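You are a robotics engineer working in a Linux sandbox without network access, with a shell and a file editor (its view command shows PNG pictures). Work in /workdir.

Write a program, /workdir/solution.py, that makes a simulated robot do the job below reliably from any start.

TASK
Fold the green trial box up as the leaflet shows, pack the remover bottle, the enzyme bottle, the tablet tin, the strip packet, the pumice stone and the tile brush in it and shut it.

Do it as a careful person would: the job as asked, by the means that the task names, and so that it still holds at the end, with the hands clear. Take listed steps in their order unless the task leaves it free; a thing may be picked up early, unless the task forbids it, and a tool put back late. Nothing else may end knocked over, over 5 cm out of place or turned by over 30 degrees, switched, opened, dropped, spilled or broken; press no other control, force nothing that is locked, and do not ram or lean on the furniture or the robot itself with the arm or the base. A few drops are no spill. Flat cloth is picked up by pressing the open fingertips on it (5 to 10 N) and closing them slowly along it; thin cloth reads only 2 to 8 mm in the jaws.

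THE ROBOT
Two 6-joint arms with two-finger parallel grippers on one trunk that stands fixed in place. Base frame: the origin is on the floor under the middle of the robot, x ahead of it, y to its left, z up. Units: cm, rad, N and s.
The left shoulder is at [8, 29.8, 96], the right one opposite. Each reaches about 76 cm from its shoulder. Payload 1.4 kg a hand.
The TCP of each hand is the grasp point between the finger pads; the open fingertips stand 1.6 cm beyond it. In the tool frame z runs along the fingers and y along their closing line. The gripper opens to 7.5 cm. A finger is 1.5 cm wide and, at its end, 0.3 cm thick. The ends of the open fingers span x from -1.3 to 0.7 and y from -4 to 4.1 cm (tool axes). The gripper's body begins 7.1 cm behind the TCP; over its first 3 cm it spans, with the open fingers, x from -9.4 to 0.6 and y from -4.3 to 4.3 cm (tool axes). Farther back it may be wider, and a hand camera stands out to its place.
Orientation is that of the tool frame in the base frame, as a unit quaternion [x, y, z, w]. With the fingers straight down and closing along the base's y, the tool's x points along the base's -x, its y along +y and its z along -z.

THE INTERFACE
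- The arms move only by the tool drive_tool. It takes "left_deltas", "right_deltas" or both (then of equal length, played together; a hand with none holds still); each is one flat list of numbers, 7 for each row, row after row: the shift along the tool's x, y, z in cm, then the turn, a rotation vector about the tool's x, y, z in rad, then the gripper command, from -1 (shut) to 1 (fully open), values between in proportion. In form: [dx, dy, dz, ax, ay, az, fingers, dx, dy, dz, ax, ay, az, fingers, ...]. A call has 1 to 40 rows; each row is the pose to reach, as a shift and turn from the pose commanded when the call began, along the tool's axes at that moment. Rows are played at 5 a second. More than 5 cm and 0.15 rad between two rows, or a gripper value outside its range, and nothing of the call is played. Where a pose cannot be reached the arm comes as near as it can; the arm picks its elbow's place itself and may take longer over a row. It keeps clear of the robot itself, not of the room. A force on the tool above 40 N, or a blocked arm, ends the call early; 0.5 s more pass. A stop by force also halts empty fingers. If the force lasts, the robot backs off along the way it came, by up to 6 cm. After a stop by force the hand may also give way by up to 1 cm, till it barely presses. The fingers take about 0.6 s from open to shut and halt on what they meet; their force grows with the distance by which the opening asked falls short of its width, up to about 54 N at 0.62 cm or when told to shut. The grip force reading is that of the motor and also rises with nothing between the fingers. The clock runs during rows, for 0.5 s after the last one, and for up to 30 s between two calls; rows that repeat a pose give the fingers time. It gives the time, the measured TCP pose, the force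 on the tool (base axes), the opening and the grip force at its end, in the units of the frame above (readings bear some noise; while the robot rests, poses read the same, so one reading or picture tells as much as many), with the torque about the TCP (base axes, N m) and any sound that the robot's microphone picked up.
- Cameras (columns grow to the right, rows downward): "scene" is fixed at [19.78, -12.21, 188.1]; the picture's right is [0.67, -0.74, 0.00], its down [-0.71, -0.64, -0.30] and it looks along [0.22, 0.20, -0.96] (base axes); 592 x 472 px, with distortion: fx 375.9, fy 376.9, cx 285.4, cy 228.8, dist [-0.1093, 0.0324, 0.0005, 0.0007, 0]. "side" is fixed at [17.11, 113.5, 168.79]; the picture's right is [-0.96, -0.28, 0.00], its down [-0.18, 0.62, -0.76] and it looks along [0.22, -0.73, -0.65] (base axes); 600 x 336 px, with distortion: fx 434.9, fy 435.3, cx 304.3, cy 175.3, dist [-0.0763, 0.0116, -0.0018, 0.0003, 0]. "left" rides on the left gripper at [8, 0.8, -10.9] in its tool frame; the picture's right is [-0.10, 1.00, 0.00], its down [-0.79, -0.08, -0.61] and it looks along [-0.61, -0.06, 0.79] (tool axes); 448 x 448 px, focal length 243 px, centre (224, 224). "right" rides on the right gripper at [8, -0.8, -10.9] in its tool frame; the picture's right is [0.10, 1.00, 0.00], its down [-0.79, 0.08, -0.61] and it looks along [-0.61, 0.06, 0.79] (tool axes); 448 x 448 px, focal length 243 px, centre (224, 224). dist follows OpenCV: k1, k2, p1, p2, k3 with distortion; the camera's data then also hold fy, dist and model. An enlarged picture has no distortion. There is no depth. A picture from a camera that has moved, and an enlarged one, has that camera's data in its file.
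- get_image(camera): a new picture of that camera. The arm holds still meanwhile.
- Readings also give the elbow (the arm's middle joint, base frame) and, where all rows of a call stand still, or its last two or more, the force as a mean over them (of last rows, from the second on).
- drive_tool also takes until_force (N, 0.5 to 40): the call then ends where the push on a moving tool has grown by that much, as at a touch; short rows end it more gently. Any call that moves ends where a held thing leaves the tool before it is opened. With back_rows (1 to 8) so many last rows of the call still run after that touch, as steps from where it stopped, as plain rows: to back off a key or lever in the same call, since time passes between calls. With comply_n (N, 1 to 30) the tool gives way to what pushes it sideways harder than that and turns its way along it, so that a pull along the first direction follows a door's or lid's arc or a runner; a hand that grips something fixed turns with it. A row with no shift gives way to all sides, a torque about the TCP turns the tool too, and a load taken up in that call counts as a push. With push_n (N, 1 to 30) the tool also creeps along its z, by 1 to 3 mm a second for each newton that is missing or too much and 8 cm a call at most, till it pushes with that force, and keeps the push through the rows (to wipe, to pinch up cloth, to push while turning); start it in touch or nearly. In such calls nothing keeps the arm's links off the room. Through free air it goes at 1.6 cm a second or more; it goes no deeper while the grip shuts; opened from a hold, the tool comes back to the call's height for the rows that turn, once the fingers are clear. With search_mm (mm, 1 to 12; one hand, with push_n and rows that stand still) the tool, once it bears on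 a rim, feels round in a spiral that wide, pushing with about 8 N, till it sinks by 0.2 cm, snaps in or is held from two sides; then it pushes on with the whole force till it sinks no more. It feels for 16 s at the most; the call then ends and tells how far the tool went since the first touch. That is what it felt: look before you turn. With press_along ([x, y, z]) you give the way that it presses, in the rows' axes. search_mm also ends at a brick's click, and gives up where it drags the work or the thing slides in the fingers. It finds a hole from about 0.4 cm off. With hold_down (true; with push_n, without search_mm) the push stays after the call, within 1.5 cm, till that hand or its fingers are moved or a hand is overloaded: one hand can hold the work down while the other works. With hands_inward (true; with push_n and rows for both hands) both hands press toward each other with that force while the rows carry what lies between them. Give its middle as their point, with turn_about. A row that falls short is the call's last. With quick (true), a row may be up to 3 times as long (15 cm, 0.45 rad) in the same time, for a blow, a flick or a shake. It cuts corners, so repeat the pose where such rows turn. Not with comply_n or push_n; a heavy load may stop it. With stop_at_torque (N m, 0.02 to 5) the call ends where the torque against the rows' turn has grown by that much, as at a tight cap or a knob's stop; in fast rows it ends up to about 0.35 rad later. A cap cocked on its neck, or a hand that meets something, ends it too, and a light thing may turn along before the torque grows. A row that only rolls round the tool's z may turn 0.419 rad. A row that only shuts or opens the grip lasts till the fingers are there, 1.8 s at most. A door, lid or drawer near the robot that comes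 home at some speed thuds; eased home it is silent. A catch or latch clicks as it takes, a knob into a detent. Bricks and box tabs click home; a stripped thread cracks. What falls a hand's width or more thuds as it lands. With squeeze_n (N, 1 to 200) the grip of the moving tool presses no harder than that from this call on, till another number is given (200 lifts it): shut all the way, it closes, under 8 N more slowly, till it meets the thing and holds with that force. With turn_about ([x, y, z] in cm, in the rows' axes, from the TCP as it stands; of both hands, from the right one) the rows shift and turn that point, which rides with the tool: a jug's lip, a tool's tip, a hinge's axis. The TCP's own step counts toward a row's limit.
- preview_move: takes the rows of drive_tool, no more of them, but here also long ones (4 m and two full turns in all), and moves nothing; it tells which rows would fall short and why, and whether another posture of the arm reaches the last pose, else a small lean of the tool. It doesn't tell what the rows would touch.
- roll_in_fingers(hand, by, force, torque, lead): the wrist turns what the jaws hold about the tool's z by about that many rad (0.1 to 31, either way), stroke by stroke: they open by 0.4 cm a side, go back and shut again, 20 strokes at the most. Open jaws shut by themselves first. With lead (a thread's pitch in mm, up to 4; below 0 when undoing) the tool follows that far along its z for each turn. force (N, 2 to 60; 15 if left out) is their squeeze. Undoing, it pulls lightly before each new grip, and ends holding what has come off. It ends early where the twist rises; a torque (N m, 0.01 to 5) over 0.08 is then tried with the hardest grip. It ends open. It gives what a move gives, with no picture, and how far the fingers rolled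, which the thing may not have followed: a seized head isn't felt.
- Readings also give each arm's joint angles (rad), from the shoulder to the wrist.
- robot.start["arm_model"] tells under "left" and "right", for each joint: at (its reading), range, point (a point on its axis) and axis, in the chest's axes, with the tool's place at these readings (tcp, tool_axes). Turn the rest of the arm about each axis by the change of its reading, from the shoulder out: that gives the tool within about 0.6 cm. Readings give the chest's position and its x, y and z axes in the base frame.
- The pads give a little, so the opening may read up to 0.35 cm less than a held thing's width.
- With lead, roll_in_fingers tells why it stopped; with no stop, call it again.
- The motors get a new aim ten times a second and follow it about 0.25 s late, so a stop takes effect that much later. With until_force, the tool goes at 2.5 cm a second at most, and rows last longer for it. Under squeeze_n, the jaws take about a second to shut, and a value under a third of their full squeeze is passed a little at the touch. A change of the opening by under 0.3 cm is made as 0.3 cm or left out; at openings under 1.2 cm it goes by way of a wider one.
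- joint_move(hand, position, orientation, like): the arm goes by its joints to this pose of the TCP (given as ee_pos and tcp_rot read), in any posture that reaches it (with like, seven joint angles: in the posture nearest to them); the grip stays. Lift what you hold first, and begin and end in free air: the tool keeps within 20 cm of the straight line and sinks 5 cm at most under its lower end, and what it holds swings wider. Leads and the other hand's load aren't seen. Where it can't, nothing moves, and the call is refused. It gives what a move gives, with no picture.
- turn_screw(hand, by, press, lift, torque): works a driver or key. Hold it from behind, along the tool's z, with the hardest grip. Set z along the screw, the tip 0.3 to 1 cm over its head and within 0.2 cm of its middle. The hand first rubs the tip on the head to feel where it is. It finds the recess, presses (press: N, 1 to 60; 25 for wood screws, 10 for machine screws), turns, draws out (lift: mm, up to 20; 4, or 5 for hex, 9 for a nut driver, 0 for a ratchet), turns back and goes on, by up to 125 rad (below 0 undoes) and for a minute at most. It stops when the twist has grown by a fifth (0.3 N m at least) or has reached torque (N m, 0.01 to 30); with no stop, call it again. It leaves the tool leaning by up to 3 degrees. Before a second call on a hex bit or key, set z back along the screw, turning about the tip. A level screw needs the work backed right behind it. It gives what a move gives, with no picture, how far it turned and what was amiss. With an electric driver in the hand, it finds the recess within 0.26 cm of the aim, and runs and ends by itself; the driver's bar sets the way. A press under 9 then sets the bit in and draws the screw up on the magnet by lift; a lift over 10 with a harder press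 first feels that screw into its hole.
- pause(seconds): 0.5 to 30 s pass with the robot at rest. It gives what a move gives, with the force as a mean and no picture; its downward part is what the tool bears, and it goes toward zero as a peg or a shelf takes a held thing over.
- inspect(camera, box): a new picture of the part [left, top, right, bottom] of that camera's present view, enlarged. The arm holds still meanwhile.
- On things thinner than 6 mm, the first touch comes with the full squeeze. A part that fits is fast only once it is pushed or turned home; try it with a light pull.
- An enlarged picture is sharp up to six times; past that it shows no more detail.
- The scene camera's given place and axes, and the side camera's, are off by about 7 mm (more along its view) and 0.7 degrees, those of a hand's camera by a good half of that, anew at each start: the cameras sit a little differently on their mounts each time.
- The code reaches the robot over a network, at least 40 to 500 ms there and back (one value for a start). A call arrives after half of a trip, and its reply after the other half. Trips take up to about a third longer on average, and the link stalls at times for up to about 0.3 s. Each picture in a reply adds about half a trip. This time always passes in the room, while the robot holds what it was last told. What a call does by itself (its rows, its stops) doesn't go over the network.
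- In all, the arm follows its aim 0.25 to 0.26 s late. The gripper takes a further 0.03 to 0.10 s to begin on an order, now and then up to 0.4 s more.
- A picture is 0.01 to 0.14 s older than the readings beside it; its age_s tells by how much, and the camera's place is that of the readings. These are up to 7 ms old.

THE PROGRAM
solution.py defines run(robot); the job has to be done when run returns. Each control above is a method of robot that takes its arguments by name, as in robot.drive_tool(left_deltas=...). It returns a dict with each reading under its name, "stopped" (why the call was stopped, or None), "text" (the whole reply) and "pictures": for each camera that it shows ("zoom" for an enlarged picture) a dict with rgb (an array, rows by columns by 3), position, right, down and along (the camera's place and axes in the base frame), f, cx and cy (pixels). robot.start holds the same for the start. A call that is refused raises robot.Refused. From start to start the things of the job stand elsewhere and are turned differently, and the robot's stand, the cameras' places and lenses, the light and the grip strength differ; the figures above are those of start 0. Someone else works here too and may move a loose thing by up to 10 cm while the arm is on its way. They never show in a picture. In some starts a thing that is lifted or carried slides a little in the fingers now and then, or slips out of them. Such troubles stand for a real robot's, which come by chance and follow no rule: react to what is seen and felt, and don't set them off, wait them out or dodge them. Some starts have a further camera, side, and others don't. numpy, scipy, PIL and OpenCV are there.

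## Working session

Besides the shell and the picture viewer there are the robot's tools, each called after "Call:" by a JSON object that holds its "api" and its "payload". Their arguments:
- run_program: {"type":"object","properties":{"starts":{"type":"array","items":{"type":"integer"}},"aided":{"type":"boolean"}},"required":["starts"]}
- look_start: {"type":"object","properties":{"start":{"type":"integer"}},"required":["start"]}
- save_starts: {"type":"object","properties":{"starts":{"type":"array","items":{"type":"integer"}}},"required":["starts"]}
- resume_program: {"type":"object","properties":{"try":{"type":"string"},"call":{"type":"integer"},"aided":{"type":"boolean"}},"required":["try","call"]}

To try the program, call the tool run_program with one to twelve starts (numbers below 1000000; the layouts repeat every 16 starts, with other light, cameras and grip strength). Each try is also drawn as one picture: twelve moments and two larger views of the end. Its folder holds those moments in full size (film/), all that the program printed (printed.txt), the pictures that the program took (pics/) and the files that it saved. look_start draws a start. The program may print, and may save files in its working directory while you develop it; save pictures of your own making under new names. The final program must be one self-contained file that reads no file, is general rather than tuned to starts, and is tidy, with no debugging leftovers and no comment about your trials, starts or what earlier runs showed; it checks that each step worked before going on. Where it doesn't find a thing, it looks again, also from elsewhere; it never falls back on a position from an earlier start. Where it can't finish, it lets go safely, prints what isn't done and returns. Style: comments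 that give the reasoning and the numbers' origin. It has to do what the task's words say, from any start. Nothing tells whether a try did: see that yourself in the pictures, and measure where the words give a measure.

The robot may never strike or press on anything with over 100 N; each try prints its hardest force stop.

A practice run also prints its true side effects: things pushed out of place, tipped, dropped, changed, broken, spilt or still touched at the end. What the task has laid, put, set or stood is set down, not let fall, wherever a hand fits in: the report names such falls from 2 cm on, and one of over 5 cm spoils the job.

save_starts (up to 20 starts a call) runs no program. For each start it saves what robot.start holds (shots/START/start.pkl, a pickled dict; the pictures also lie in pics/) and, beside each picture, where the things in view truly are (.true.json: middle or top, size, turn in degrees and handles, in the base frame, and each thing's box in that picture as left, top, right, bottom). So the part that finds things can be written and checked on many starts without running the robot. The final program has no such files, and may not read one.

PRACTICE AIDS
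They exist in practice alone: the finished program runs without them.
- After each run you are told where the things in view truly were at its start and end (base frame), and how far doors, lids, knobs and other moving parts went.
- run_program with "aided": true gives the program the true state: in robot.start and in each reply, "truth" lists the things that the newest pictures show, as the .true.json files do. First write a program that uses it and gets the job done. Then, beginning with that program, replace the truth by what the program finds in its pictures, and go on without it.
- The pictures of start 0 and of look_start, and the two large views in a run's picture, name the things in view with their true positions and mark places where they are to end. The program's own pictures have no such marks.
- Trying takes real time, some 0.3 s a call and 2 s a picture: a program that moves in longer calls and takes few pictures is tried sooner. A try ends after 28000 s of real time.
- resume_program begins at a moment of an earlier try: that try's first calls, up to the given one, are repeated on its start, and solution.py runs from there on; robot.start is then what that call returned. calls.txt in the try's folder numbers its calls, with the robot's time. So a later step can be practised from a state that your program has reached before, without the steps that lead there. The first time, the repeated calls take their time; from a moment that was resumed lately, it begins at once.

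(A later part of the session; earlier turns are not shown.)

```bash
cd /workdir && ls && wc -l *.py comments.txt && cat build.py
```

```text
__pycache__
an.py
bak068
bak069
bak070
bak071
body.py
build.py
cal.py
cal2.py
cal3.py
calib.py
comments.txt
core.py
dev.py
devh.py
dry.py
ed.py
final.py
final_071.py
fold.py
fr.py
geo.py
job.py
kin.py
lg.sh
lid.py
mont.py
ol.py
old
ov.py
pack.py
pics
planall.py
rect.py
reg.py
regear.py
regitem.py
rig.py
rp.py
runs
shots
show.sh
sidestat.py
solution.py
st.py
start0
stub.py
things.py
top.py
tr.py
v
vis.py
    34 an.py
    37 body.py
    87 build.py
    22 cal.py
    39 cal2.py
    36 cal3.py
   242 calib.py
   132 core.py
   103 dev.py
   110 devh.py
    50 dry.py
     9 ed.py
  2690 final.py
  2690 final_071.py
   395 fold.py
    11 fr.py
    15 geo.py
   195 job.py
    43 kin.py
   245 lid.py
    13 mont.py
    20 ol.py
    17 ov.py
   270 pack.py
    10 planall.py
    14 rect.py
    20 reg.py
     8 regear.py
    16 regitem.py
   531 rig.py
     6 rp.py
    12 sidestat.py
  2690 solution.py
    10 st.py
     5 stub.py
   135 things.py
    17 top.py
    19 tr.py
   269 vis.py
   397 comments.txt
 11664 total
"""build.py [out] : join the modules and comments.txt into one self-contained file"""
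import ast,re,sys,textwrap,tokenize,io
W=120
MODS='core vis rig calib things fold lid pack job'.split()
src={m:open(f'/workdir/{m}.py').read() for m in MODS}
src['core']=re.sub(r'LOG = .*?(?=class Trouble)','',src['core'],flags=re.S)
def strip(s):
    out=[l for l in s.split('\n') if not re.match(r'\s*(\(stopped or short\) and )?(log|peek)\(',l) and not re.match(r'from (%s) import \*'%'|'.join(MODS),l)]
    return '\n'.join(out).strip('\n').split('\n')
L={m:strip(s) for m,s in src.items()}
def fill(text,ind,pre): return textwrap.wrap(' '.join(text.split()),W,initial_indent=ind+pre,subsequent_indent=ind+pre,break_on_hyphens=False)
def docstring(text,ind):
    paras=[' '.join(p.split()) for p in text.split('\n\n')]
    if len(paras)==1 and len(ind+paras[0])+6<=W: return [ind+'"""'+paras[0]+'"""']
    out=textwrap.wrap(paras[0],W,initial_indent=ind+'"""',subsequent_indent=ind,break_on_hyphens=False)
    for p in paras[1:]: out+=['']+fill(p,ind,'')
    return out+[ind+'"""']
head=None; titles={}
blocks=re.split(r'^(?=[@>=!])',open('/workdir/comments.txt').read(),flags=re.M)
for b in blocks:
    if not b.strip(): continue
    first,_,text=b.partition('\n'); text=text.strip(); op,arg=first[0],first[1:]
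    if op=='!': head=docstring(text,''); continue
    if op=='@': m=arg; titles[m]=text; continue
    hits=[i for i,l in enumerate(L[m]) if (re.match(r'\s*(def|class) %s\b'%arg,l) if op=='=' else arg in l and not l.lstrip().startswith('#'))]
    assert len(hits)==1,(m,first,len(hits))
    i=hits[0]; ind=re.match(r' *',L[m][i])[0]
    if op=='>': L[m][i:i]=fill(text,ind,'# ')
    else:
        j=i+1
        if L[m][j].lstrip().startswith('"""'):
            while not (L[m][j].rstrip().endswith('"""') and (j>i+1 or len(L[m][j].strip())>3)): j+=1
            j+=1
        L[m][i+1:j]=docstring(text,ind+'    ')+([''] if L[m][i].lstrip().startswith('class') and j==i+1 else [])
lines=head+['']
for m in MODS:
    if titles[m]: lines+=['# '+'-'*(W-2),*fill(titles[m],'','# '),'# '+'-'*(W-2),'']+(['']*L[m][0].startswith(('def ','class ')))
    lines+=L[m]+['','']
text=re.sub(r'\n{4,}','\n\n\n','\n'.join(lines)).rstrip('\n')+'\n'
def rewrap(text):
    """break one over-long line; docstrings are refilled"""
    lines=text.split('\n'); stack=[]; cands={}; toks=list(tokenize.generate_tokens(io.StringIO(text).readline)); prev=None; fdepth=0
    for t in toks:
        r=t.start[0]-1; name=tokenize.tok_name[t.type]
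        if t.type==tokenize.STRING and t.string.startswith('"""') and any(len(l)>W for l in lines[r:t.end[0]]):
            lines[r:t.end[0]]=docstring(textwrap.dedent(t.string[3:-3]).strip(),' '*t.start[1]); return '\n'.join(lines)
        if stack and not fdepth and prev and prev.end[0]==t.start[0] and t.string not in ')]}':
            pen={'for':0,'if':0.3,'else':0.5,'and':0.3,'or':0.3}.get(t.string) if t.type==tokenize.NAME else None
            if prev.string==',' and not stack[-1][2]: pen=0.6
            if pen is None and t.string in'+-' and t.start[1]>prev.end[1] and prev.string not in(',','(','[','='): pen=1.5
            if pen is not None: cands.setdefault(r,[]).append((len(stack)+pen,t.start[1],stack[-1][1]))
        elif not stack and not fdepth and prev and prev.end[0]==t.start[0] and prev.type not in(tokenize.INDENT,tokenize.DEDENT) and t.start[1]>prev.end[1] and t.string in('and','or','else','+'):
            cands.setdefault(r,[]).append((1.2+(t.string=='+'),t.start[1],None))
        fdepth+=(name=='FSTRING_START')-(name=='FSTRING_END')
        if t.type==tokenize.OP and t.string in'([{': stack.append([t.string,t.end[1],False])
        elif t.type==tokenize.OP and t.string in')]}': stack.pop()
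        elif stack and t.string in('for','lambda'): stack[-1][2]=True
        elif stack and t.string in('in',':'): stack[-1][2]=False
        prev=t
    for r,l in enumerate(lines):
        if len(l)>W and l not in STUCK:
            ind=len(l)-len(l.lstrip()); opts=[]
            for pen,col,al in cands.get(r,[]):
                a=ind+8 if al is None and l.lstrip().startswith(('if ','elif ','while ')) else ind+4 if al is None else al
                if col<=W-(2 if al is None else 0) and col>a+8: opts.append((pen+2.5*(a+len(l)-col>W)-col/300+max(a-60,0)/15,col,a,al))
            if not opts: STUCK.add(l); continue
            _,col,a,al=min(opts,key=lambda o:o[0]); lines[r:r+1]=[l[:col].rstrip()+(' \\' if al is None else ''),' '*a+l[col:]]
            return '\n'.join(lines)
STUCK=set()
def bare(t):
    tree=ast.parse(t)
    for n in ast.walk(tree):
        if isinstance(n,(ast.FunctionDef,ast.ClassDef,ast.Module)) and ast.get_docstring(n): n.body=n.body[1:]
    return ast.dump(tree)
before=bare(text)
while (t:=rewrap(text)): text=t
assert bare(text)==before
open(sys.argv[1] if len(sys.argv)>1 else '/workdir/final.py','w').write(text)
tree=ast.parse(text); used=[n.id for n in ast.walk(tree) if isinstance(n,ast.Name) and isinstance(n.ctx,ast.Load)]+[n.attr for n in ast.walk(tree) if isinstance(n,ast.Attribute)]
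names=[n.name for n in tree.body if hasattr(n,'name')]+[x.id for n in tree.body if isinstance(n,ast.Assign) for t in n.targets for x in ast.walk(t) if isinstance(x,ast.Name)]
print('lines',text.count('\n'),'stuck',len(STUCK),'twice',{n for n in names if names.count(n)>1},'unused',[n for n in names+[f.name for f in ast.walk(tree) if isinstance(f,ast.FunctionDef)] if n not in used and n not in('run','__init__')])
for f in ast.walk(tree):
    if isinstance(f,ast.FunctionDef):
        ld={n.id for n in ast.walk(f) if isinstance(n,ast.Name) and isinstance(n.ctx,ast.Load)}
        st={n.id for n in ast.walk(f) if isinstance(n,ast.Name) and isinstance(n.ctx,ast.Store)}|{a.arg for a in f.args.args}
        if st-ld-{'_','self'}: print(' unused in',f.name,st-ld-{'_','self'})
for l in STUCK: print(len(l),l[:100])
```

```bash
cd /workdir && for f in rig things pack fold job lid; do echo "=== $f"; diff bak071/$f.py $f.py; done
```

```text
=== rig
59a60,65
>     def fall_short(self, before, lack):
>         (p0, R0), (p1, R1) = self.chain(before)[:2], self.chain(self.sent)[:2]
>         back = lack / max(np.linalg.norm(p1 - p0) + 10 * np.linalg.norm(rotvec(R0.T @ R1)), lack, 0.01) * (before - self.sent)
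>         self.sent, self.goal, self.astray = self.sent + back, self.goal + back, True
>         return lack
> 
236c242,243
<         self.laid, self.tumbled, self.overbent, self.ajar = set(), set(), {}, True
---
>         self.laid, self.tumbled, self.missed, self.overbent, self.ajar = set(), set(), set(), {}, True
>         self.doubted = []
284,285c291,293
<         stopped, row = reply["stopped"], re.search(r"row (\d+)", reply["stopped"] or "")
<         played = int(row[1]) if row else 40
---
>         stopped, lacks = reply["stopped"], {hand: note for hand in rows for key, note in reply.items() if key.startswith(f"{hand.name} hand out of reach")}
>         row = re.search(r"row (\d+)", stopped or " ".join(lacks.values()))
>         played, worst = int(row[1]) if row else 40, 0
286a295
>             before = [hand.sent, *(row[0] for row in r[:played])][-2]
287a297,298
>             if lack := re.search(r"short by ([\d.]+) cm and ([\d.]+) rad", lacks.get(hand, "")):
>                 worst = max(worst, hand.fall_short(before, float(lack[1]) + 10 * float(lack[2])))
289,290c300
<         short = [f"{k}: {v}" for k, v in reply.items() if "out of reach" in k]
<         (stopped or short) and log("STOP", stopped, short, [(h.name, h.felt, round(mutual_gap(h.body_now(), h.other.body_now()), 1), round(h.body_now().slack, 1)) for h in self.hands.values()])
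---
>         (stopped or lacks) and log("STOP", stopped, list(lacks.values()), [(h.name, h.felt, round(mutual_gap(h.body_now(), h.other.body_now()), 1), round(h.body_now().slack, 1)) for h in self.hands.values()])
301,303c311
<         for hand in rows:
<             hand.astray |= any(line.startswith(hand.name) for line in short)
<         if any(float(cm) > 1.5 for line in short for cm in re.findall(r"short by ([\d.]+) cm", line)):
---
>         if worst > 1.8:
=== things
78,80c78,83
<     for camera, side in product(rig.fixed, (1, -1)):
<         corners = np.array(list(product((14, 80), (-5 * side, 65 * side), [TABLE])))
<         yield bare(rig.zoom(camera, corners, 0)), Frame(47, 30 * side), 35, False
---
> 
>     def halves(*sides):
>         for camera, side in product(rig.fixed, sides):
>             corners = np.array(list(product((14, 80), (-5 * side, 65 * side), [TABLE])))
>             yield bare(rig.zoom(camera, corners, 0)), Frame(47, 30 * side), 35, False
>     yield from halves(1, -1)
84,86c87,94
<     for x, y in product((30, 58), (45, 20, -20, -45)):
<         for view in filter(None, [vantage(rig, free_hands(rig), np.array([x, y, TABLE]), -UP, 36)]):
<             yield bare(view), Frame(x, y), 18, False
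---
>     for hand in free_hands(rig):
>         rig.park(hand.other)
>         rig.travel(hand, np.r_[0.4, PARK[1:]])
>         yield from halves(hand.side)
>     for y, x in product((58, 40, 20, -20, -40, -58), (30, 58)):
>         place = Frame(*rig.chance.normal((x, y), 2))
>         for view in filter(None, [vantage(rig, free_hands(rig), place.p, -UP, 36)]):
>             yield bare(view), place, 18, False
89,90c97,98
< def vacancy(rig):
<     """A test for places that no known thing takes up."""
---
> def vacancy(rig, kind):
>     """A weight for places: none where a known thing lies, less where this one was looked for in vain."""
92c100,106
<     return lambda points: (points[..., 0] > 13) & (taken.tree.query(points * [1, 1, 0], distance_upper_bound=2)[0] > 1)
---
>     doubted = np.reshape([place for name, place in rig.doubted if name == kind.name], (-1, 3))
> 
>     def weight(points):
>         free = (points[..., 0] > 13) & (taken.tree.query(points * [1, 1, 0], distance_upper_bound=2)[0] > 1)
>         doubts = (np.linalg.norm((points[..., None, :] - doubted)[..., :2], axis=-1) < 4).sum(-1)
>         return free * 0.85 ** np.minimum(doubts, 3)
>     return weight
103c117
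<             score, item = spot_item(view, any_way_up(rig, kind), near, reach, allowed=vacancy(rig), on_card=on_card)
---
>             score, item = spot_item(view, any_way_up(rig, kind), near, reach, allowed=vacancy(rig, kind), on_card=on_card)
105c119
<             score /= 0.5 if on_card else 0.66
---
>             score /= 0.5 if on_card else 0.78 if kind.mark[0] == "pale" else 0.66
114c128
<         if score < TUMBLED_SHARE:
---
>         if score < 0.9 * TUMBLED_SHARE:
=== pack
56c56
<     """Slide a thing that can't be taken where it lies to a better place, with the shut fingertips."""
---
>     """Slide a thing that is hard to take where it lies to a better place, with the shut fingertips."""
59,61c59,60
<     free, ways = Cloud(*around), [(length, turn(UP, rad(a)) @ U) for length in (5, 9) for a in range(0, 360, 30)]
<     shoulder = np.array([12, np.sign(item.p[1]) * 28, TABLE])
<     for length, way in sorted(ways, key=lambda w: w[0] + abs(np.linalg.norm(item.p + w[0] * w[1] - shoulder) - 32)):
---
>     free, site, slides = Cloud(*around), Site(around, [rig.obstacles[kind.name]]), []
>     for length, way in product((3.5, 6, 9), (turn(UP, item.yaw + rad(a)) @ U for a in range(0, 360, 30))):
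64,79c63,84
<         if there.p[0] < rig.edge + 4 or room < 1.5 or plan_item(rig, kind, there, target).margin < 0.8:
<             continue
<         ahead = np.abs(points @ cross(UP, way)) < 1.2
<         start = item.p - TABLE * UP + ((points[ahead] @ way).min() - 1.2) * way + 0.8 * UP
< 
<         def options():
<             for hand, azimuth, tilt, spin in product(rig.hands.values(), range(0, 360, 30), (10, 25, 37, 48), range(-180, 180, 30)):
<                 finger = Finger(hand, Frame(), leaning(azimuth, tilt, spin))
<                 path = [finger.to(start + 5 * UP), finger.to(start), finger.to(start + (length + 1) * way), finger.to(start + length * way + 5 * UP)]
<                 yield tilt / 20, path, path
<         choice = Site(around, [rig.obstacles[kind.name]]).choose(options())
<         if choice.margin > -0.3:
<             path = chosen(choice, f"slide the {kind.name}")
<             rig.go(path[0])
<             rig.move(*path[1:], speed=6)
<             return note_item(rig, kind, there)
---
>         if there.p[0] > min(rig.edge + 4, item.p[0]) and room > 0.6:
>             cost = length / 5 - plan_item(rig, kind, there, target).score
>             slides += [(cost + abs(offset) * 0.6, length, way, offset * cross(UP, way), there) for offset in (0, 2, -2)]
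> 
>     def options(cost, length, way, aside, there):
>         ahead = np.abs((points - aside) @ cross(UP, way)) < 1.2
>         start = item.p + aside + ((points[ahead] @ way).min() - 1.2) * way + (0.8 - TABLE) * UP
>         for hand, azimuth, tilt, spin in product(rig.hands.values(), range(0, 360, 30), (10, 25, 37, 48), range(-180, 180, 30)):
>             finger = Finger(hand, Frame(), leaning(azimuth, tilt, spin))
>             path = [finger.to(start + 5 * UP), finger.to(start), finger.to(start + (length + 1) * way), finger.to(start + length * way + 5 * UP)]
>             yield cost + tilt / 40, (path, there), path
>     present, best = max(plan_item(rig, kind, item, target).score, -11), NO_CHOICE
>     for slide in sorted(slides, key=lambda slide: slide[0]):
>         if -slide[0] > max(present + 1, best.score + 1):
>             best = max(best, site.choose(options(*slide)), key=lambda choice: choice.score)
>     if best.margin > -0.3:
>         path, there = chosen(best, f"slide the {kind.name}")
>         log("slide", item.p[:2], there.p[:2], path[0].R[:, 2])
>         rig.park(path[0].hand.other)
>         rig.go(path[0])
>         note_item(rig, kind, there)
>         rig.move(*path[1:], speed=6)
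93c98
<         allowed = vacancy(rig) if reach > 2 else None
---
>         allowed = vacancy(rig, kind) if reach > 2 else None
104c109
<     """See that a thing still lies where it was put; glare or a finger may hide it, so look from other sides too."""
---
>     """See that a thing still lies where it was; glare or a finger may hide it, so look from other sides too."""
111c116,131
<                 return
---
>                 return True
>     return False
> 
> 
> def plan_grasp(rig, kind, target):
>     item = rig.items[kind.name]
>     choice = plan_item(rig, kind, item, target)
>     if in_box(rig, item) or choice.score > (-2.5 if kind.name in rig.missed else -6):
>         return choice
>     rig.doubted.append((kind.name, item.p))
>     if not confirm(rig, None, kind):
>         rig.items.pop(kind.name, None)
>         return None
>     rig.doubted.pop()
>     shove(rig, kind, target)
>     return plan_item(rig, kind, rig.items[kind.name], target)
116c136
<     for _ in range(4):
---
>     for _ in range(5):
121,127c141,143
<         item = rig.items[kind.name]
<         choice = plan_item(rig, kind, item, target)
<         if choice.margin < -0.5 and not in_box(rig, item):
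<             shove(rig, kind, target)
<             item = rig.items[kind.name]
<             choice = plan_item(rig, kind, item, target)
<         g, play = chosen(choice, f"take the {kind.name}")
---
>         if (choice := plan_grasp(rig, kind, target)) is None:
>             continue
>         item, (g, play) = rig.items[kind.name], chosen(choice, f"take the {kind.name}")
131a148
>             rig.doubted.append((kind.name, item.p))
136a154
>         rig.missed.add(kind.name)
143a162
>                 rig.missed.remove(kind.name)
=== fold
269c269
< def fold_ear(rig, s, e):
---
> def fold_ear(rig, s, e, again):
271c271,272
<     hinge = np.array([s * (10.15 + 1.8 / np.tan(rad(box.angles[SIDES[s]]))), 8.8 * e, 1.8])
---
>     height, wariness = (1.35, 45) if again else (1.8, 15)
>     hinge = np.array([s * (10.15 + height / np.tan(rad(box.angles[SIDES[s]]))), 8.8 * e, height])
282c283
<         for lean, slant, flip, twist in product((0, 8), (0, 15, 30), (1, -1), (-20, 0, 20)):
---
>         for lean, slant, flip, twist in product((0, 8, 14)[:2 + again], (0, 15, 30), (1, -1), (-20, 0, 20)):
286c287
<             cost += 15 * max(reach(finger, a)[1] for a in (15, 40))
---
>             cost += wariness * max(reach(finger, a)[1] for a in (15, 40))
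=== job
106,107c106,113
<     for e, s in product((1, -1), SIDES):
<         crease(rig, ear_name(s, e), 70, lambda: fold_ear(rig, s, e), SIDES[s], way=rig.box.R @ [8 * s, -13 * e, -23])
---
>     def unfolded():
>         return [(s, e) for e, s in product((1, -1), SIDES) if rig.box.angles[ear_name(s, e)] <= 70]
>     for again in (False, True, False, True):
>         for s, e in unfolded():
>             name, way = ear_name(s, e), rig.box.R @ [8 * s, -13 * e, -23]
>             attempt(rig, f"fold the {name}", lambda: fold_ear(rig, s, e, again), name, SIDES[s], way=way)
>     if unfolded():
>         raise Trouble("the ears don't stay in")
=== lid
109c109
<             yield splay / 30 + lift / 40, to, [to(start, 4.5, 5), to(start), to(75), to(top), to(85, 2, 5)]
---
>             yield splay / 30 + lift / 40, to, [to(start, 7, 5), to(start), to(75), to(top), to(85, 2, 5)]
113,114c113,114
<     rig.go(to(start, 4.5, 5))
<     pinch(rig, hand, to(start, 4.5), to(start, rows=4))
---
>     rig.go(to(start, 7, 5))
>     pinch(rig, hand, to(start, 7), to(start, rows=5))
129c129
<             path = [to(start, rest, 4.5, 6), to(start, rest), to(60, (rest + low) / 2), to(125, low), to(72, rest, 3, 6)]
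---
>             path = [to(start, rest, 6, 6), to(start, rest), to(60, (rest + low) / 2), to(125, low), to(72, rest, 3, 6)]
134,135c134,135
<     rig.go(to(start, rest, 4.5, 6))
<     pinch(rig, hand, to(start, rest, 4.5), to(start, rest, rows=4))
---
>     rig.go(to(start, rest, 6, 6))
>     pinch(rig, hand, to(start, rest, 6), to(start, rest, rows=5))
```

```bash
cd /workdir && cat comments.txt
```

```text
!
Fold the flat green blank into its box, pack the six things in it and shut it.

The order is the leaflet's: sides up, four ears in, front wall up, inner wall rolled over till its tabs click, back
wall up, the lid's wings and flap in; then the things go in as listed and the lid is shut.

Three facts shape the program. The arms' readings are off by centimetres at the fingertips while the card is 2.5 mm
thick, so each arm is first calibrated on the blank, whose outline is known. The joints are soft and their friction
hides small forces, so a force isn't sensed but exerted, by aiming the joints beyond the contact. And a crease keeps
only about 0.6 of the angle at which it was held, so every fold is overbent and held for a while. After each step a
model of the box is fitted to new pictures, and the step is repeated until the fold or the thing is seen in place.

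Units are cm, N and rad; fold angles, and the leans that a hand is given, are in degrees. The box's frame has its
origin on the table under the middle of the box's floor, u across toward the far side, v toward the lid and z up.
@core
>TABLE = 74.0
The table's height. Cameras and arms are all fitted to the blank lying at this height, so they agree on it.
=rotvec
Rotation vector of a matrix; OpenCV's conversions are many times quicker than scipy's for single rotations.
=cross
As np.cross, without its overhead, which would take up most of the planning time.
>JOINTS = [0
The readings list seven angles, of which the third is always zero.
>STIFFNESS = np
Of the joints' position loops (N m/rad), from how far each gives under the load that its motor reports.
>UPRIGHT = np
Upper arm upright, forearm level, fingers straight down: the posture in which the links' lengths are read off.
>TIP = 1.3
The fingertips are given as 1.6 cm beyond the TCP, but bear on a surface as if they ended at 1.3.
=Arm
The kinematics that the robot gives for one arm: a yaw joint, three parallel pitch joints, a roll and a spin.
=chain
The TCP's place and orientation, and each joint's point and axis, at these joint angles.
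>HAND_SPHERES = np
Spheres (x, y, z, radius in the tool frame) round the camera's stalk, the jaws' rail, the motor and one finger, from the
gripper's given spans and its pictures.
>PLATE = np
Opposite corners of the plate in front of the chest. The controller keeps even the commanded pose clear of it; this
box and the spheres' radii match what preview_move allows to 0.4 cm.
=spheres
Centres and radii of the spheres of a whole arm; the first eight are the fingers'.
@vis
The box's shape, and how it and other solids are fitted to pictures
>CARD = 0.25
The card's thickness, as the jaws read it.
=_panels
name -> (parent, a point of its crease, the crease's direction, outline), measured on pictures of the flat blank.
=_rim
Points along all panels' outlines: the panel's number, the point and the outline's direction there.
>WOOD = np
Colours are compared as tints: log(green / red) and log(blue / red), less those of the table. That takes out brightness
and shade. WOOD is the table's own pair in a camera without a cast, and CARD_TINT is the green card's tint.
=View
A picture with its camera. tint holds each pixel's tint and card whether it is green card (1) or not (-1); both are nan
where the picture can't tell.
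>logs[..., 0] = np.where
Where red is clipped it is at least as strong as on the table; where all is clipped, take it for white.
>dark = max(
The robot's dark grey parts tell nothing of what lies behind them. The hand cameras look into deeper shade, so their
limit is lower.
>self.card = np.where
The limit, 0.27, lies between the green tints of table (0) and card (0.47). What is bluer than that is the brush.
=sample
An image's values at these pixels; nan outside it.
>Outline = namedtuple
Rim points: where they lie on the flat blank, on which panel, their pixels and normals, and the pixels per cm there.
>grazed = [
A face that a distant camera sees within 15 degrees of edge-on shows mostly its brown cut edge, so it is left out.
>sums = np.cumsum
An edge is a step from half a centimetre of card to as much that isn't; of several, the nearer is preferred.
>green = across(view.tint[..., 0], line, s)
The edge lies where the tint is half way between its two sides, which places it to a fraction of a pixel.
=align
Fit parameters so that the box's outline lies on the edges seen.

state(x) gives (R, t, panel poses) for each view; start and spread are the parameters' prior. Edges are sought within
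each of the spans (cm) in turn, and those that miss by much count less. The fit tells how many points of the outline
could be seen, and what share of them has card on the inside and none outside.
>trust = np.concatenate
One view's errors are mostly common to its points, so it counts as 25 points of 0.25 cm at the most.
@rig
Moving the arms
>PARK = np
Raised and turned outward, where an arm hides nothing and is out of the other's way.
>LAG_MIDDLE = np
Friction leaves each joint short of its aim by LAG_MIDDLE plus or minus LAG_HALF, according to the way it came (rad;
commanded less measured angle in slow moves). The link trails its motor by BACKLASH more, as the hand's camera shows.
>Body = namedtuple
slack is the room (cm) that a posture leaves to the joints' stops, the end of the reach, the shoulder and the chest plate.
>ARM_GAP = 1.2
Kept between the two arms' spheres beyond what the controller demands, for the joints' lag.
>BALL = np
Points round a link's axis, at the links' radius.
=Hand
An arm with its calibration and its state.

q holds the measured joint angles, goal those that the links should have and sent those commanded to get there; way is
the direction in which each joint last turned. load holds the points of a carried thing in the tool frame. astray says
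that the controller's commanded pose may differ from sent.
=set_error
x: six joint offsets, the turn and the shift of the arm's base, the shift and the turn of the camera on its mount.
>shoulder = (np.linalg
The controller also keeps the hand off the column of its own shoulder, 4 cm in radius.
>return Body(centres, aimed, radii, min(20
A joint's 0.05 rad from its stop count as 1 cm of room.
=Box
The box's place and its fold angles by panel; a panel that isn't listed lies flat with its parent.
=Finger
A point of a hand, steered in a frame on the table; by default the fingertip's lowest corner.

level is the height at which the fingertip has found the table, and trim makes up for a miss that the readings show.
=where
Where the point is now, by the joints' readings.
=Cloud
Points to keep clear of.
=Rig
The robot, and all that is known of the room.

holder is the finger that holds the box, edge the x of the table's near edge and wood each camera's colour of the
table. laid names the things that have been set down properly, and tumbled those that may lie on their side. overbent
tells for each side whether its overbending went through, and ajar that the lid hasn't yet been felt to be home. chance
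varies the postures that are tried.
=play
Drive through paths (hand -> rows of joint angles, opening and force), then stand for rest rows.

Each aim is set beyond its goal by the friction's lag, and by what the joints must give to exert the force.
>length = max(np.linalg.norm(w.place
Rows are played at 5 a second; a turn counts as the way of a point 12 cm out, about where the camera is.
>n = int(np.max(np.abs(q - last)
At most these steps (rad) a row keep within the drive's limits. The end is eased so that the soft arm doesn't overshoot.
>ends = [(end
A route should keep 2 cm from everything, but near its ends no more than the ends themselves do.
=station
A place for the box, given relative to where the arms really stand.

The flat far side reaches 15 cm from the box's middle, and has to stay short of the leaflet's foot.
=look
A new view, in which the robot itself is blanked out.
=zoom
An enlarged view of these points from a fixed camera.
=choose
The best option; a score is never above minus the cost, so the dear ones need not be rated.
=worth
Room of 1.5 cm covers the joints' lag. Less is charged for, and overlap of the generous spheres much more.
@calib
Finding the box, and calibrating cameras and arms on it
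>ERROR_PRIOR = np
Spreads of the errors (in the order of Hand.set_error) that add up to the given 2 to 6 degrees at the fingertips, and
those of a fixed camera's mount, given as about 7 mm and 0.7 degrees.
>EYE, SIGHT =
The hand's camera in the tool frame, and the middle of that part of its view which the fingers leave free.
>LEAFLET_WIDTH = 44
The leaflet stands on the table behind the box: 44 cm wide, 31 long and leaning back by 32 degrees.
>LID_STATES =
Where a lid can come to rest: shut, on its flap, on its wings, or sprung open.
>PLAN = np
The table within the arms' reach, as a grid.
>angles = np.arange(-51
The angles at which a fold can rest: only ears get bent backward, when their side is overbent.
>scores = -np.minimum
Where the pictures can't decide, the angle that was expected wins.
>locate(box, [view for view in views if
Someone may move a loose thing by up to 10 cm.
=sees_box
Whether a fair part of the box lies in the free part of a hand camera's view.
=observe
Find where the box is now and how far these folds stand; returns how far it has moved.

The first look is from the scene camera and the free hands, one of them along way if that is given. While the fit stays
unclear, the side camera is added, then a hand's view from above, and at last the arms are taken out of the way.
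>matches = fit.share > 0.7 - 0.03
Shade and neighbouring things spoil up to a quarter of a true outline; a wrong fit matches far less of it.
=find_room
A score for the leaflet, the leaflet as a cloud of points, and the x of the table's near edge.

The leaflet's foot is a strip of paper with wood before and beside it; the edge is where wood and card begin.
=survey_poses
Postures from which the hand's camera sees the blank, as unlike each other as can be, so that all 18 errors show.
=survey
Fit the arm's errors to pictures of the blank that its camera takes from a dozen postures.

That brings the fingertips to within about 2 mm. The fit is worthless if the blank was moved meanwhile, so that is checked.
>rig.edge = rooms
The edge is taken 1 cm farther in than it is seen, so that no fingertip is set on its very brink.
@things
Finding the things
>TINTS = dict
The tints of what there is to see, read from pictures: cut is the card's brown edge, pale stands for white and grey, and
lilac is purple under glare.
=block
Points that fill a block of this size standing on the origin.
>Kind = namedtuple
size is length, width and height; solids make up the shape; mark gives the colours that tell a thing from the others, and
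the least share of it that they cover. spot is its place on the box's floor (17.6 x 14.6 cm between ears and wings), and
across the way in which the jaws close there. The spots leave the fingers 1 cm beside each thing when its turn comes.
>TUMBLED_SHARE = 0.7
A thing on its side fills about this much of the shape that it has when lying flat.
=cap_first
The bottle's frame, turned round if its cap shows at the other end.

A dark cap is none of the bottle's colours, so the body alone fits either way round, 1.5 cm apart. The cap is narrow: at
its end the middle differs from the flanks, and at the bottle's foot it doesn't.
>score /= 0.5 if on_card
A thing in view scores 0.8 or more on the table, and 0.6 or more on the card, which shares some of its greens.
@fold
Folding the tray
>LATCHED = dict
The angles of the tray's walls once the inner wall's tabs are in their slots.
=ramp
Tool orientation with one pad facing the box as a ramp.

The jaws close along out, lean tips the hand toward out, slant leans it along the edge, camera first, and flip (1 or -1)
says which way round it is.
=sweep
Push a panel round its crease; returns the angle reached.

Each aim lies just ahead of where the finger has really got to, and the push grows by up to most (N) while it lags.
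>if give < 0.18
The controller takes a wrist joint that is 0.2 rad off its aim for blocked.
=hold
Press the box down with a fingertip, and feel that it bears.
=touch_down
Set a fingertip on the table, which tells its true level; returns the force that keeps it there.

The joints' friction makes it land up to 1 cm off: then it hops once. If it sinks past the table's level, the table ends
short of it, and it works in free air.
=stroke
Waypoints that lift a flat panel by a fingertip's friction on its cut edge, and then let it spring back.

Nothing gets under flat card. But a crease yields at about 0.3 N m, which is 6 N at a side's edge, and pad on card has a
friction of about 0.45, so a push of 16 N toward the crease carries that lift. ease is the share of the forces that is
left at the top. The stroke ends at no force, since a call that ends under a sideways load counts as blocked.
=pry
One stroke. It begins about 1 cm off the edge, and a little nearer or farther each time that it has to be repeated.
=side_arc
A side is 5.15 cm high. The finger stays near its edge at first, as card won't slide up a loaded pad, and then moves inward.
=side_workers
Ranked ways for this hand to raise a side: with the pad of one open finger, leaning so that its tip meets the edge.
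=plan_side
The best pair of a hand that raises the side and one that holds the floor down.

The holder needs 21 N for friction to keep the blank still, and leans 8 N against the push.
>return offset / 6 + 0.7
Friction at the edge takes up a push that is askew by some 25 degrees. A holder more than 9.5 cm off the push's line
exceeds that, and the blank turns about it.
=overbend
Hold a side at about 150 degrees for 10 s, in which its crease takes the set that lets it rest at 90.

From 135 degrees on its ears bear on the floor and must be bent back too, which takes 12 N or more. A soft posture that
ends a call under that load counts as blocked; so when it has to be done again, each call ends with the load taken off.
=fold_side
Pry a side off the table, get the pad under it, push it over as far as it goes and let it spring back upright.
>while (angle := rig.box.angles.get(name, 0)) < 13
At 13 degrees the edge stands 1.2 cm high, enough for a fingertip.
>if arc.angle(finger.where()) > angle + 50
A finger that met no card has been carried far ahead by its own push.
=overhang
How far a fingertip stands out from its pad's end in a level direction, and how much farther the finger does for each cm
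above. The pad is 1.5 cm wide; the finger's back edge rises at 45 degrees, and it thickens by 0.27 cm per cm.
=fold_ear
Swing an ear in with the pad of an open finger, from behind where the overbent side can have left it to 155 degrees.

The push is low, 1.8 cm up, and the finger must not overhang the ear: a push on its top tips the side inward, and the ear
then jams on the floor.
=nudge_side
Push a side upright till its ears meet the floor.

Folding its ears leaves a side leaning out by some degrees, and their corners would then stand in the way of the inner wall.
=raise_front
Pry the blank's front end off the table, slide a pad under it as a ramp, and lift it upright.

The end is 11.14 cm from the front crease. Its two further creases would curl under a push on the edge, so the pad lifts
it from below, 7.4 cm out, leaning by about 45 degrees.
>box.angles.update(front=46
Held at 87 degrees, the front springs back to about half of that, and the pry leaves the next crease a little bent.
=roll_over
Roll the inner wall over the ears till its tabs drop into the floor's slots.

One finger pushes the panel over the top and down inside while the other comes to back the front wall. They end in a
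grip that leans by 15 degrees: an upright one would squeeze the wall's top together and lift the tabs off the floor.
>course = [(*arc.at(a)
The inner fingertip's way: v, z, opening, lean and force. It follows the panel as that turns about the wall's top,
5.3 cm high at v = -9.15; the double wall is 0.85 cm thick.
>rig.move(to(-8.4, 1.0, 1.25
Drag the inner wall down, so that the tabs pass the slots' lips.
>v = -17.1 - tips
Press the wall's top, at v = -8.55, with shut fingers; the aim is mirrored about it to make up for the miss seen above it.
@lid
Folding the back and the lid, and shutting it
>WALL_GRIP = np
The latched front wall is stiff enough to serve as a handle; a grip of 35 N, low down, leaves the latch alone.
>LID_PLAY = 0.25
A fingertip that presses the lid and stays higher than this (cm) above the shut lid's level has not got it home.
=take_wall
Grip the front wall; the opening tells that both its layers are between the pads.
=tip_tray
Fold the back crease by tipping the tray up about it while the lid stays on the table.

Lifting the back instead would bend the lid's crease only, since the long lid weighs it down.
>box.angles["back"] = 0.33
The lid's weight keeps the back at about a third of that angle till it is shut.
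=pinch
Slide the open jaws over a panel and shut them on it.
=fold_wing
Pinch a wing from the lid's end and roll it over.

Held at 154 degrees it rests at about 89; below 85 it would land on the side's top instead of entering the box. The lid
may be lifted meanwhile, to keep the hand off the table.
=fold_flap
Pinch the flap and tip it over.

Held at 125 degrees it rests at about 70. That is short of square on purpose: it has to be sprung in as the lid comes
down, and then presses on the front wall and keeps the lid shut.
=miss
How far the hand is off a waypoint, in the box's axes.
=shut_lid
Swing the lid over, tuck its flap in behind the front wall and press it home.

The left hand pushes the lid up and over while the right keeps the tray down. Then the right's open jaws take the lid's
front corner as in a V, one finger on the lid and one on the flap, and the left becomes a stop behind the back wall.
Closing the V bends the flap in; lowering it enters the flap.
>course = [(45, 5
The pusher's way: back's angle, lid's angle, v of the point pushed and force. It moves toward the crease as the lid comes
over, which leaves the corner free for the other hand.
>if miss(push(*course[-1]), box)[2]
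A lid whose wings have entered gives way; one that rests on them keeps the finger up.
>trim = np.zeros(3)
At 112 degrees the flap's end lies about 1 cm behind the front wall, so the hand has to be right to a third of that.
>rig.move(vee(79, 95
The lower finger rises off the flap before the jaws open, or it would drag the box along.
@pack
Packing
>GRIP_HEIGHT = 0.7
Of the fingertips: the pads then cover most of a thing 2 cm high, and the joints' lag doesn't bring them onto the table.
=height
A leaning hand has one finger lower, and the more so the wider it is opened.
=in_box
Whether a thing's middle lies within the walls.
=plan_item
The best grasp that serves both to take a thing and to set it down; upright and in the middle if the arms allow.

play is how much wider than the thing the jaws come down: less in the box, where its neighbours are near.
>slants, leans =
The round tin can be taken from any side, but it doesn't roll square between pads that lean much.
>shoulder = np.array([12
Short ways come first, and those that end near 32 cm from the shoulder, where a hand reaches straight down with most ease.
>for plate in box.plates()
Walls between the camera and the thing hide part of it.
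>for reach, most, least in
First close by, then as far as someone may have moved it. In the box, neighbours of like colour lower the score.
>rig.move(g.take(0, play), g.take(0, 0.6, 3)
25 N holds any of these things many times over and dents none.
=set_down
Lower a thing till it bears on the ground with 2 N, and only then open, by no more than the neighbours allow.
=transfer
Take a thing to the place that target() gives, and see where it has come to lie.

The box is looked at again with the thing above it. If the way is barred the thing is put back; if it slips, it is
sought anew from where the hand was.
>return np.linalg.norm(rig.box.local(item.p)[:2] - kind.spot)
The wings hang at u = 9.6 and the flap at v = -8.
=elbow_room
Points that the hands may need round the blank at these stations: 5.5 cm beyond its sides, and 6 beyond its front end.
=put_aside
Take a thing to a vacant place outside the zone from which it is easily taken again: the nearest that a grasp can serve.
=put_in
Pack a thing. If no one grasp serves both where it lies and in the box, it is first put down at a handier place.
@job
The job
>WORK_PLACE, WING_PLACE
Places (x, y, yaw) at which the arms' reach, their stops and the chest plate leave most room for each part of the job.
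For the wings the tray is also pitched up by 20 degrees, which brings the lid's end within the left wrist's range.
=persist
Repeat a step till it is seen to be done.
=crease
Repeat a step till this fold is seen to rest at more than least degrees.
=stands
A side that wasn't overbent to the end may be seen near upright, but would sink back under its ears.
=plan_sides
Which side to raise next, and the places that the blank is to pass.

Each side can be reached only in some places. The flat blank can't be dragged, as the table holds it as well as a finger
does; so one side is raised where the blank lies, and then serves as a handle. Places that have failed count less.
=clear_way
Put aside the things that the blank or the hands would run into.

One that can't be taken may stay if the blank itself clears it, since the hands plan their way round all things.
=fold_ears
An upright ear is edge-on from above, so it is checked from a hand that looks at its face.
=latch_front
The tabs can't be seen, but they click as they take.
=pack
Pack the things in their order, then see that all of them are still in place.
=shut
Back and lid together turn by 180 degrees; within 14 of that the flap is in, and only wants pressing.
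>except Exception as trouble
Whatever has gone wrong, the hands are to let go and draw back.
```

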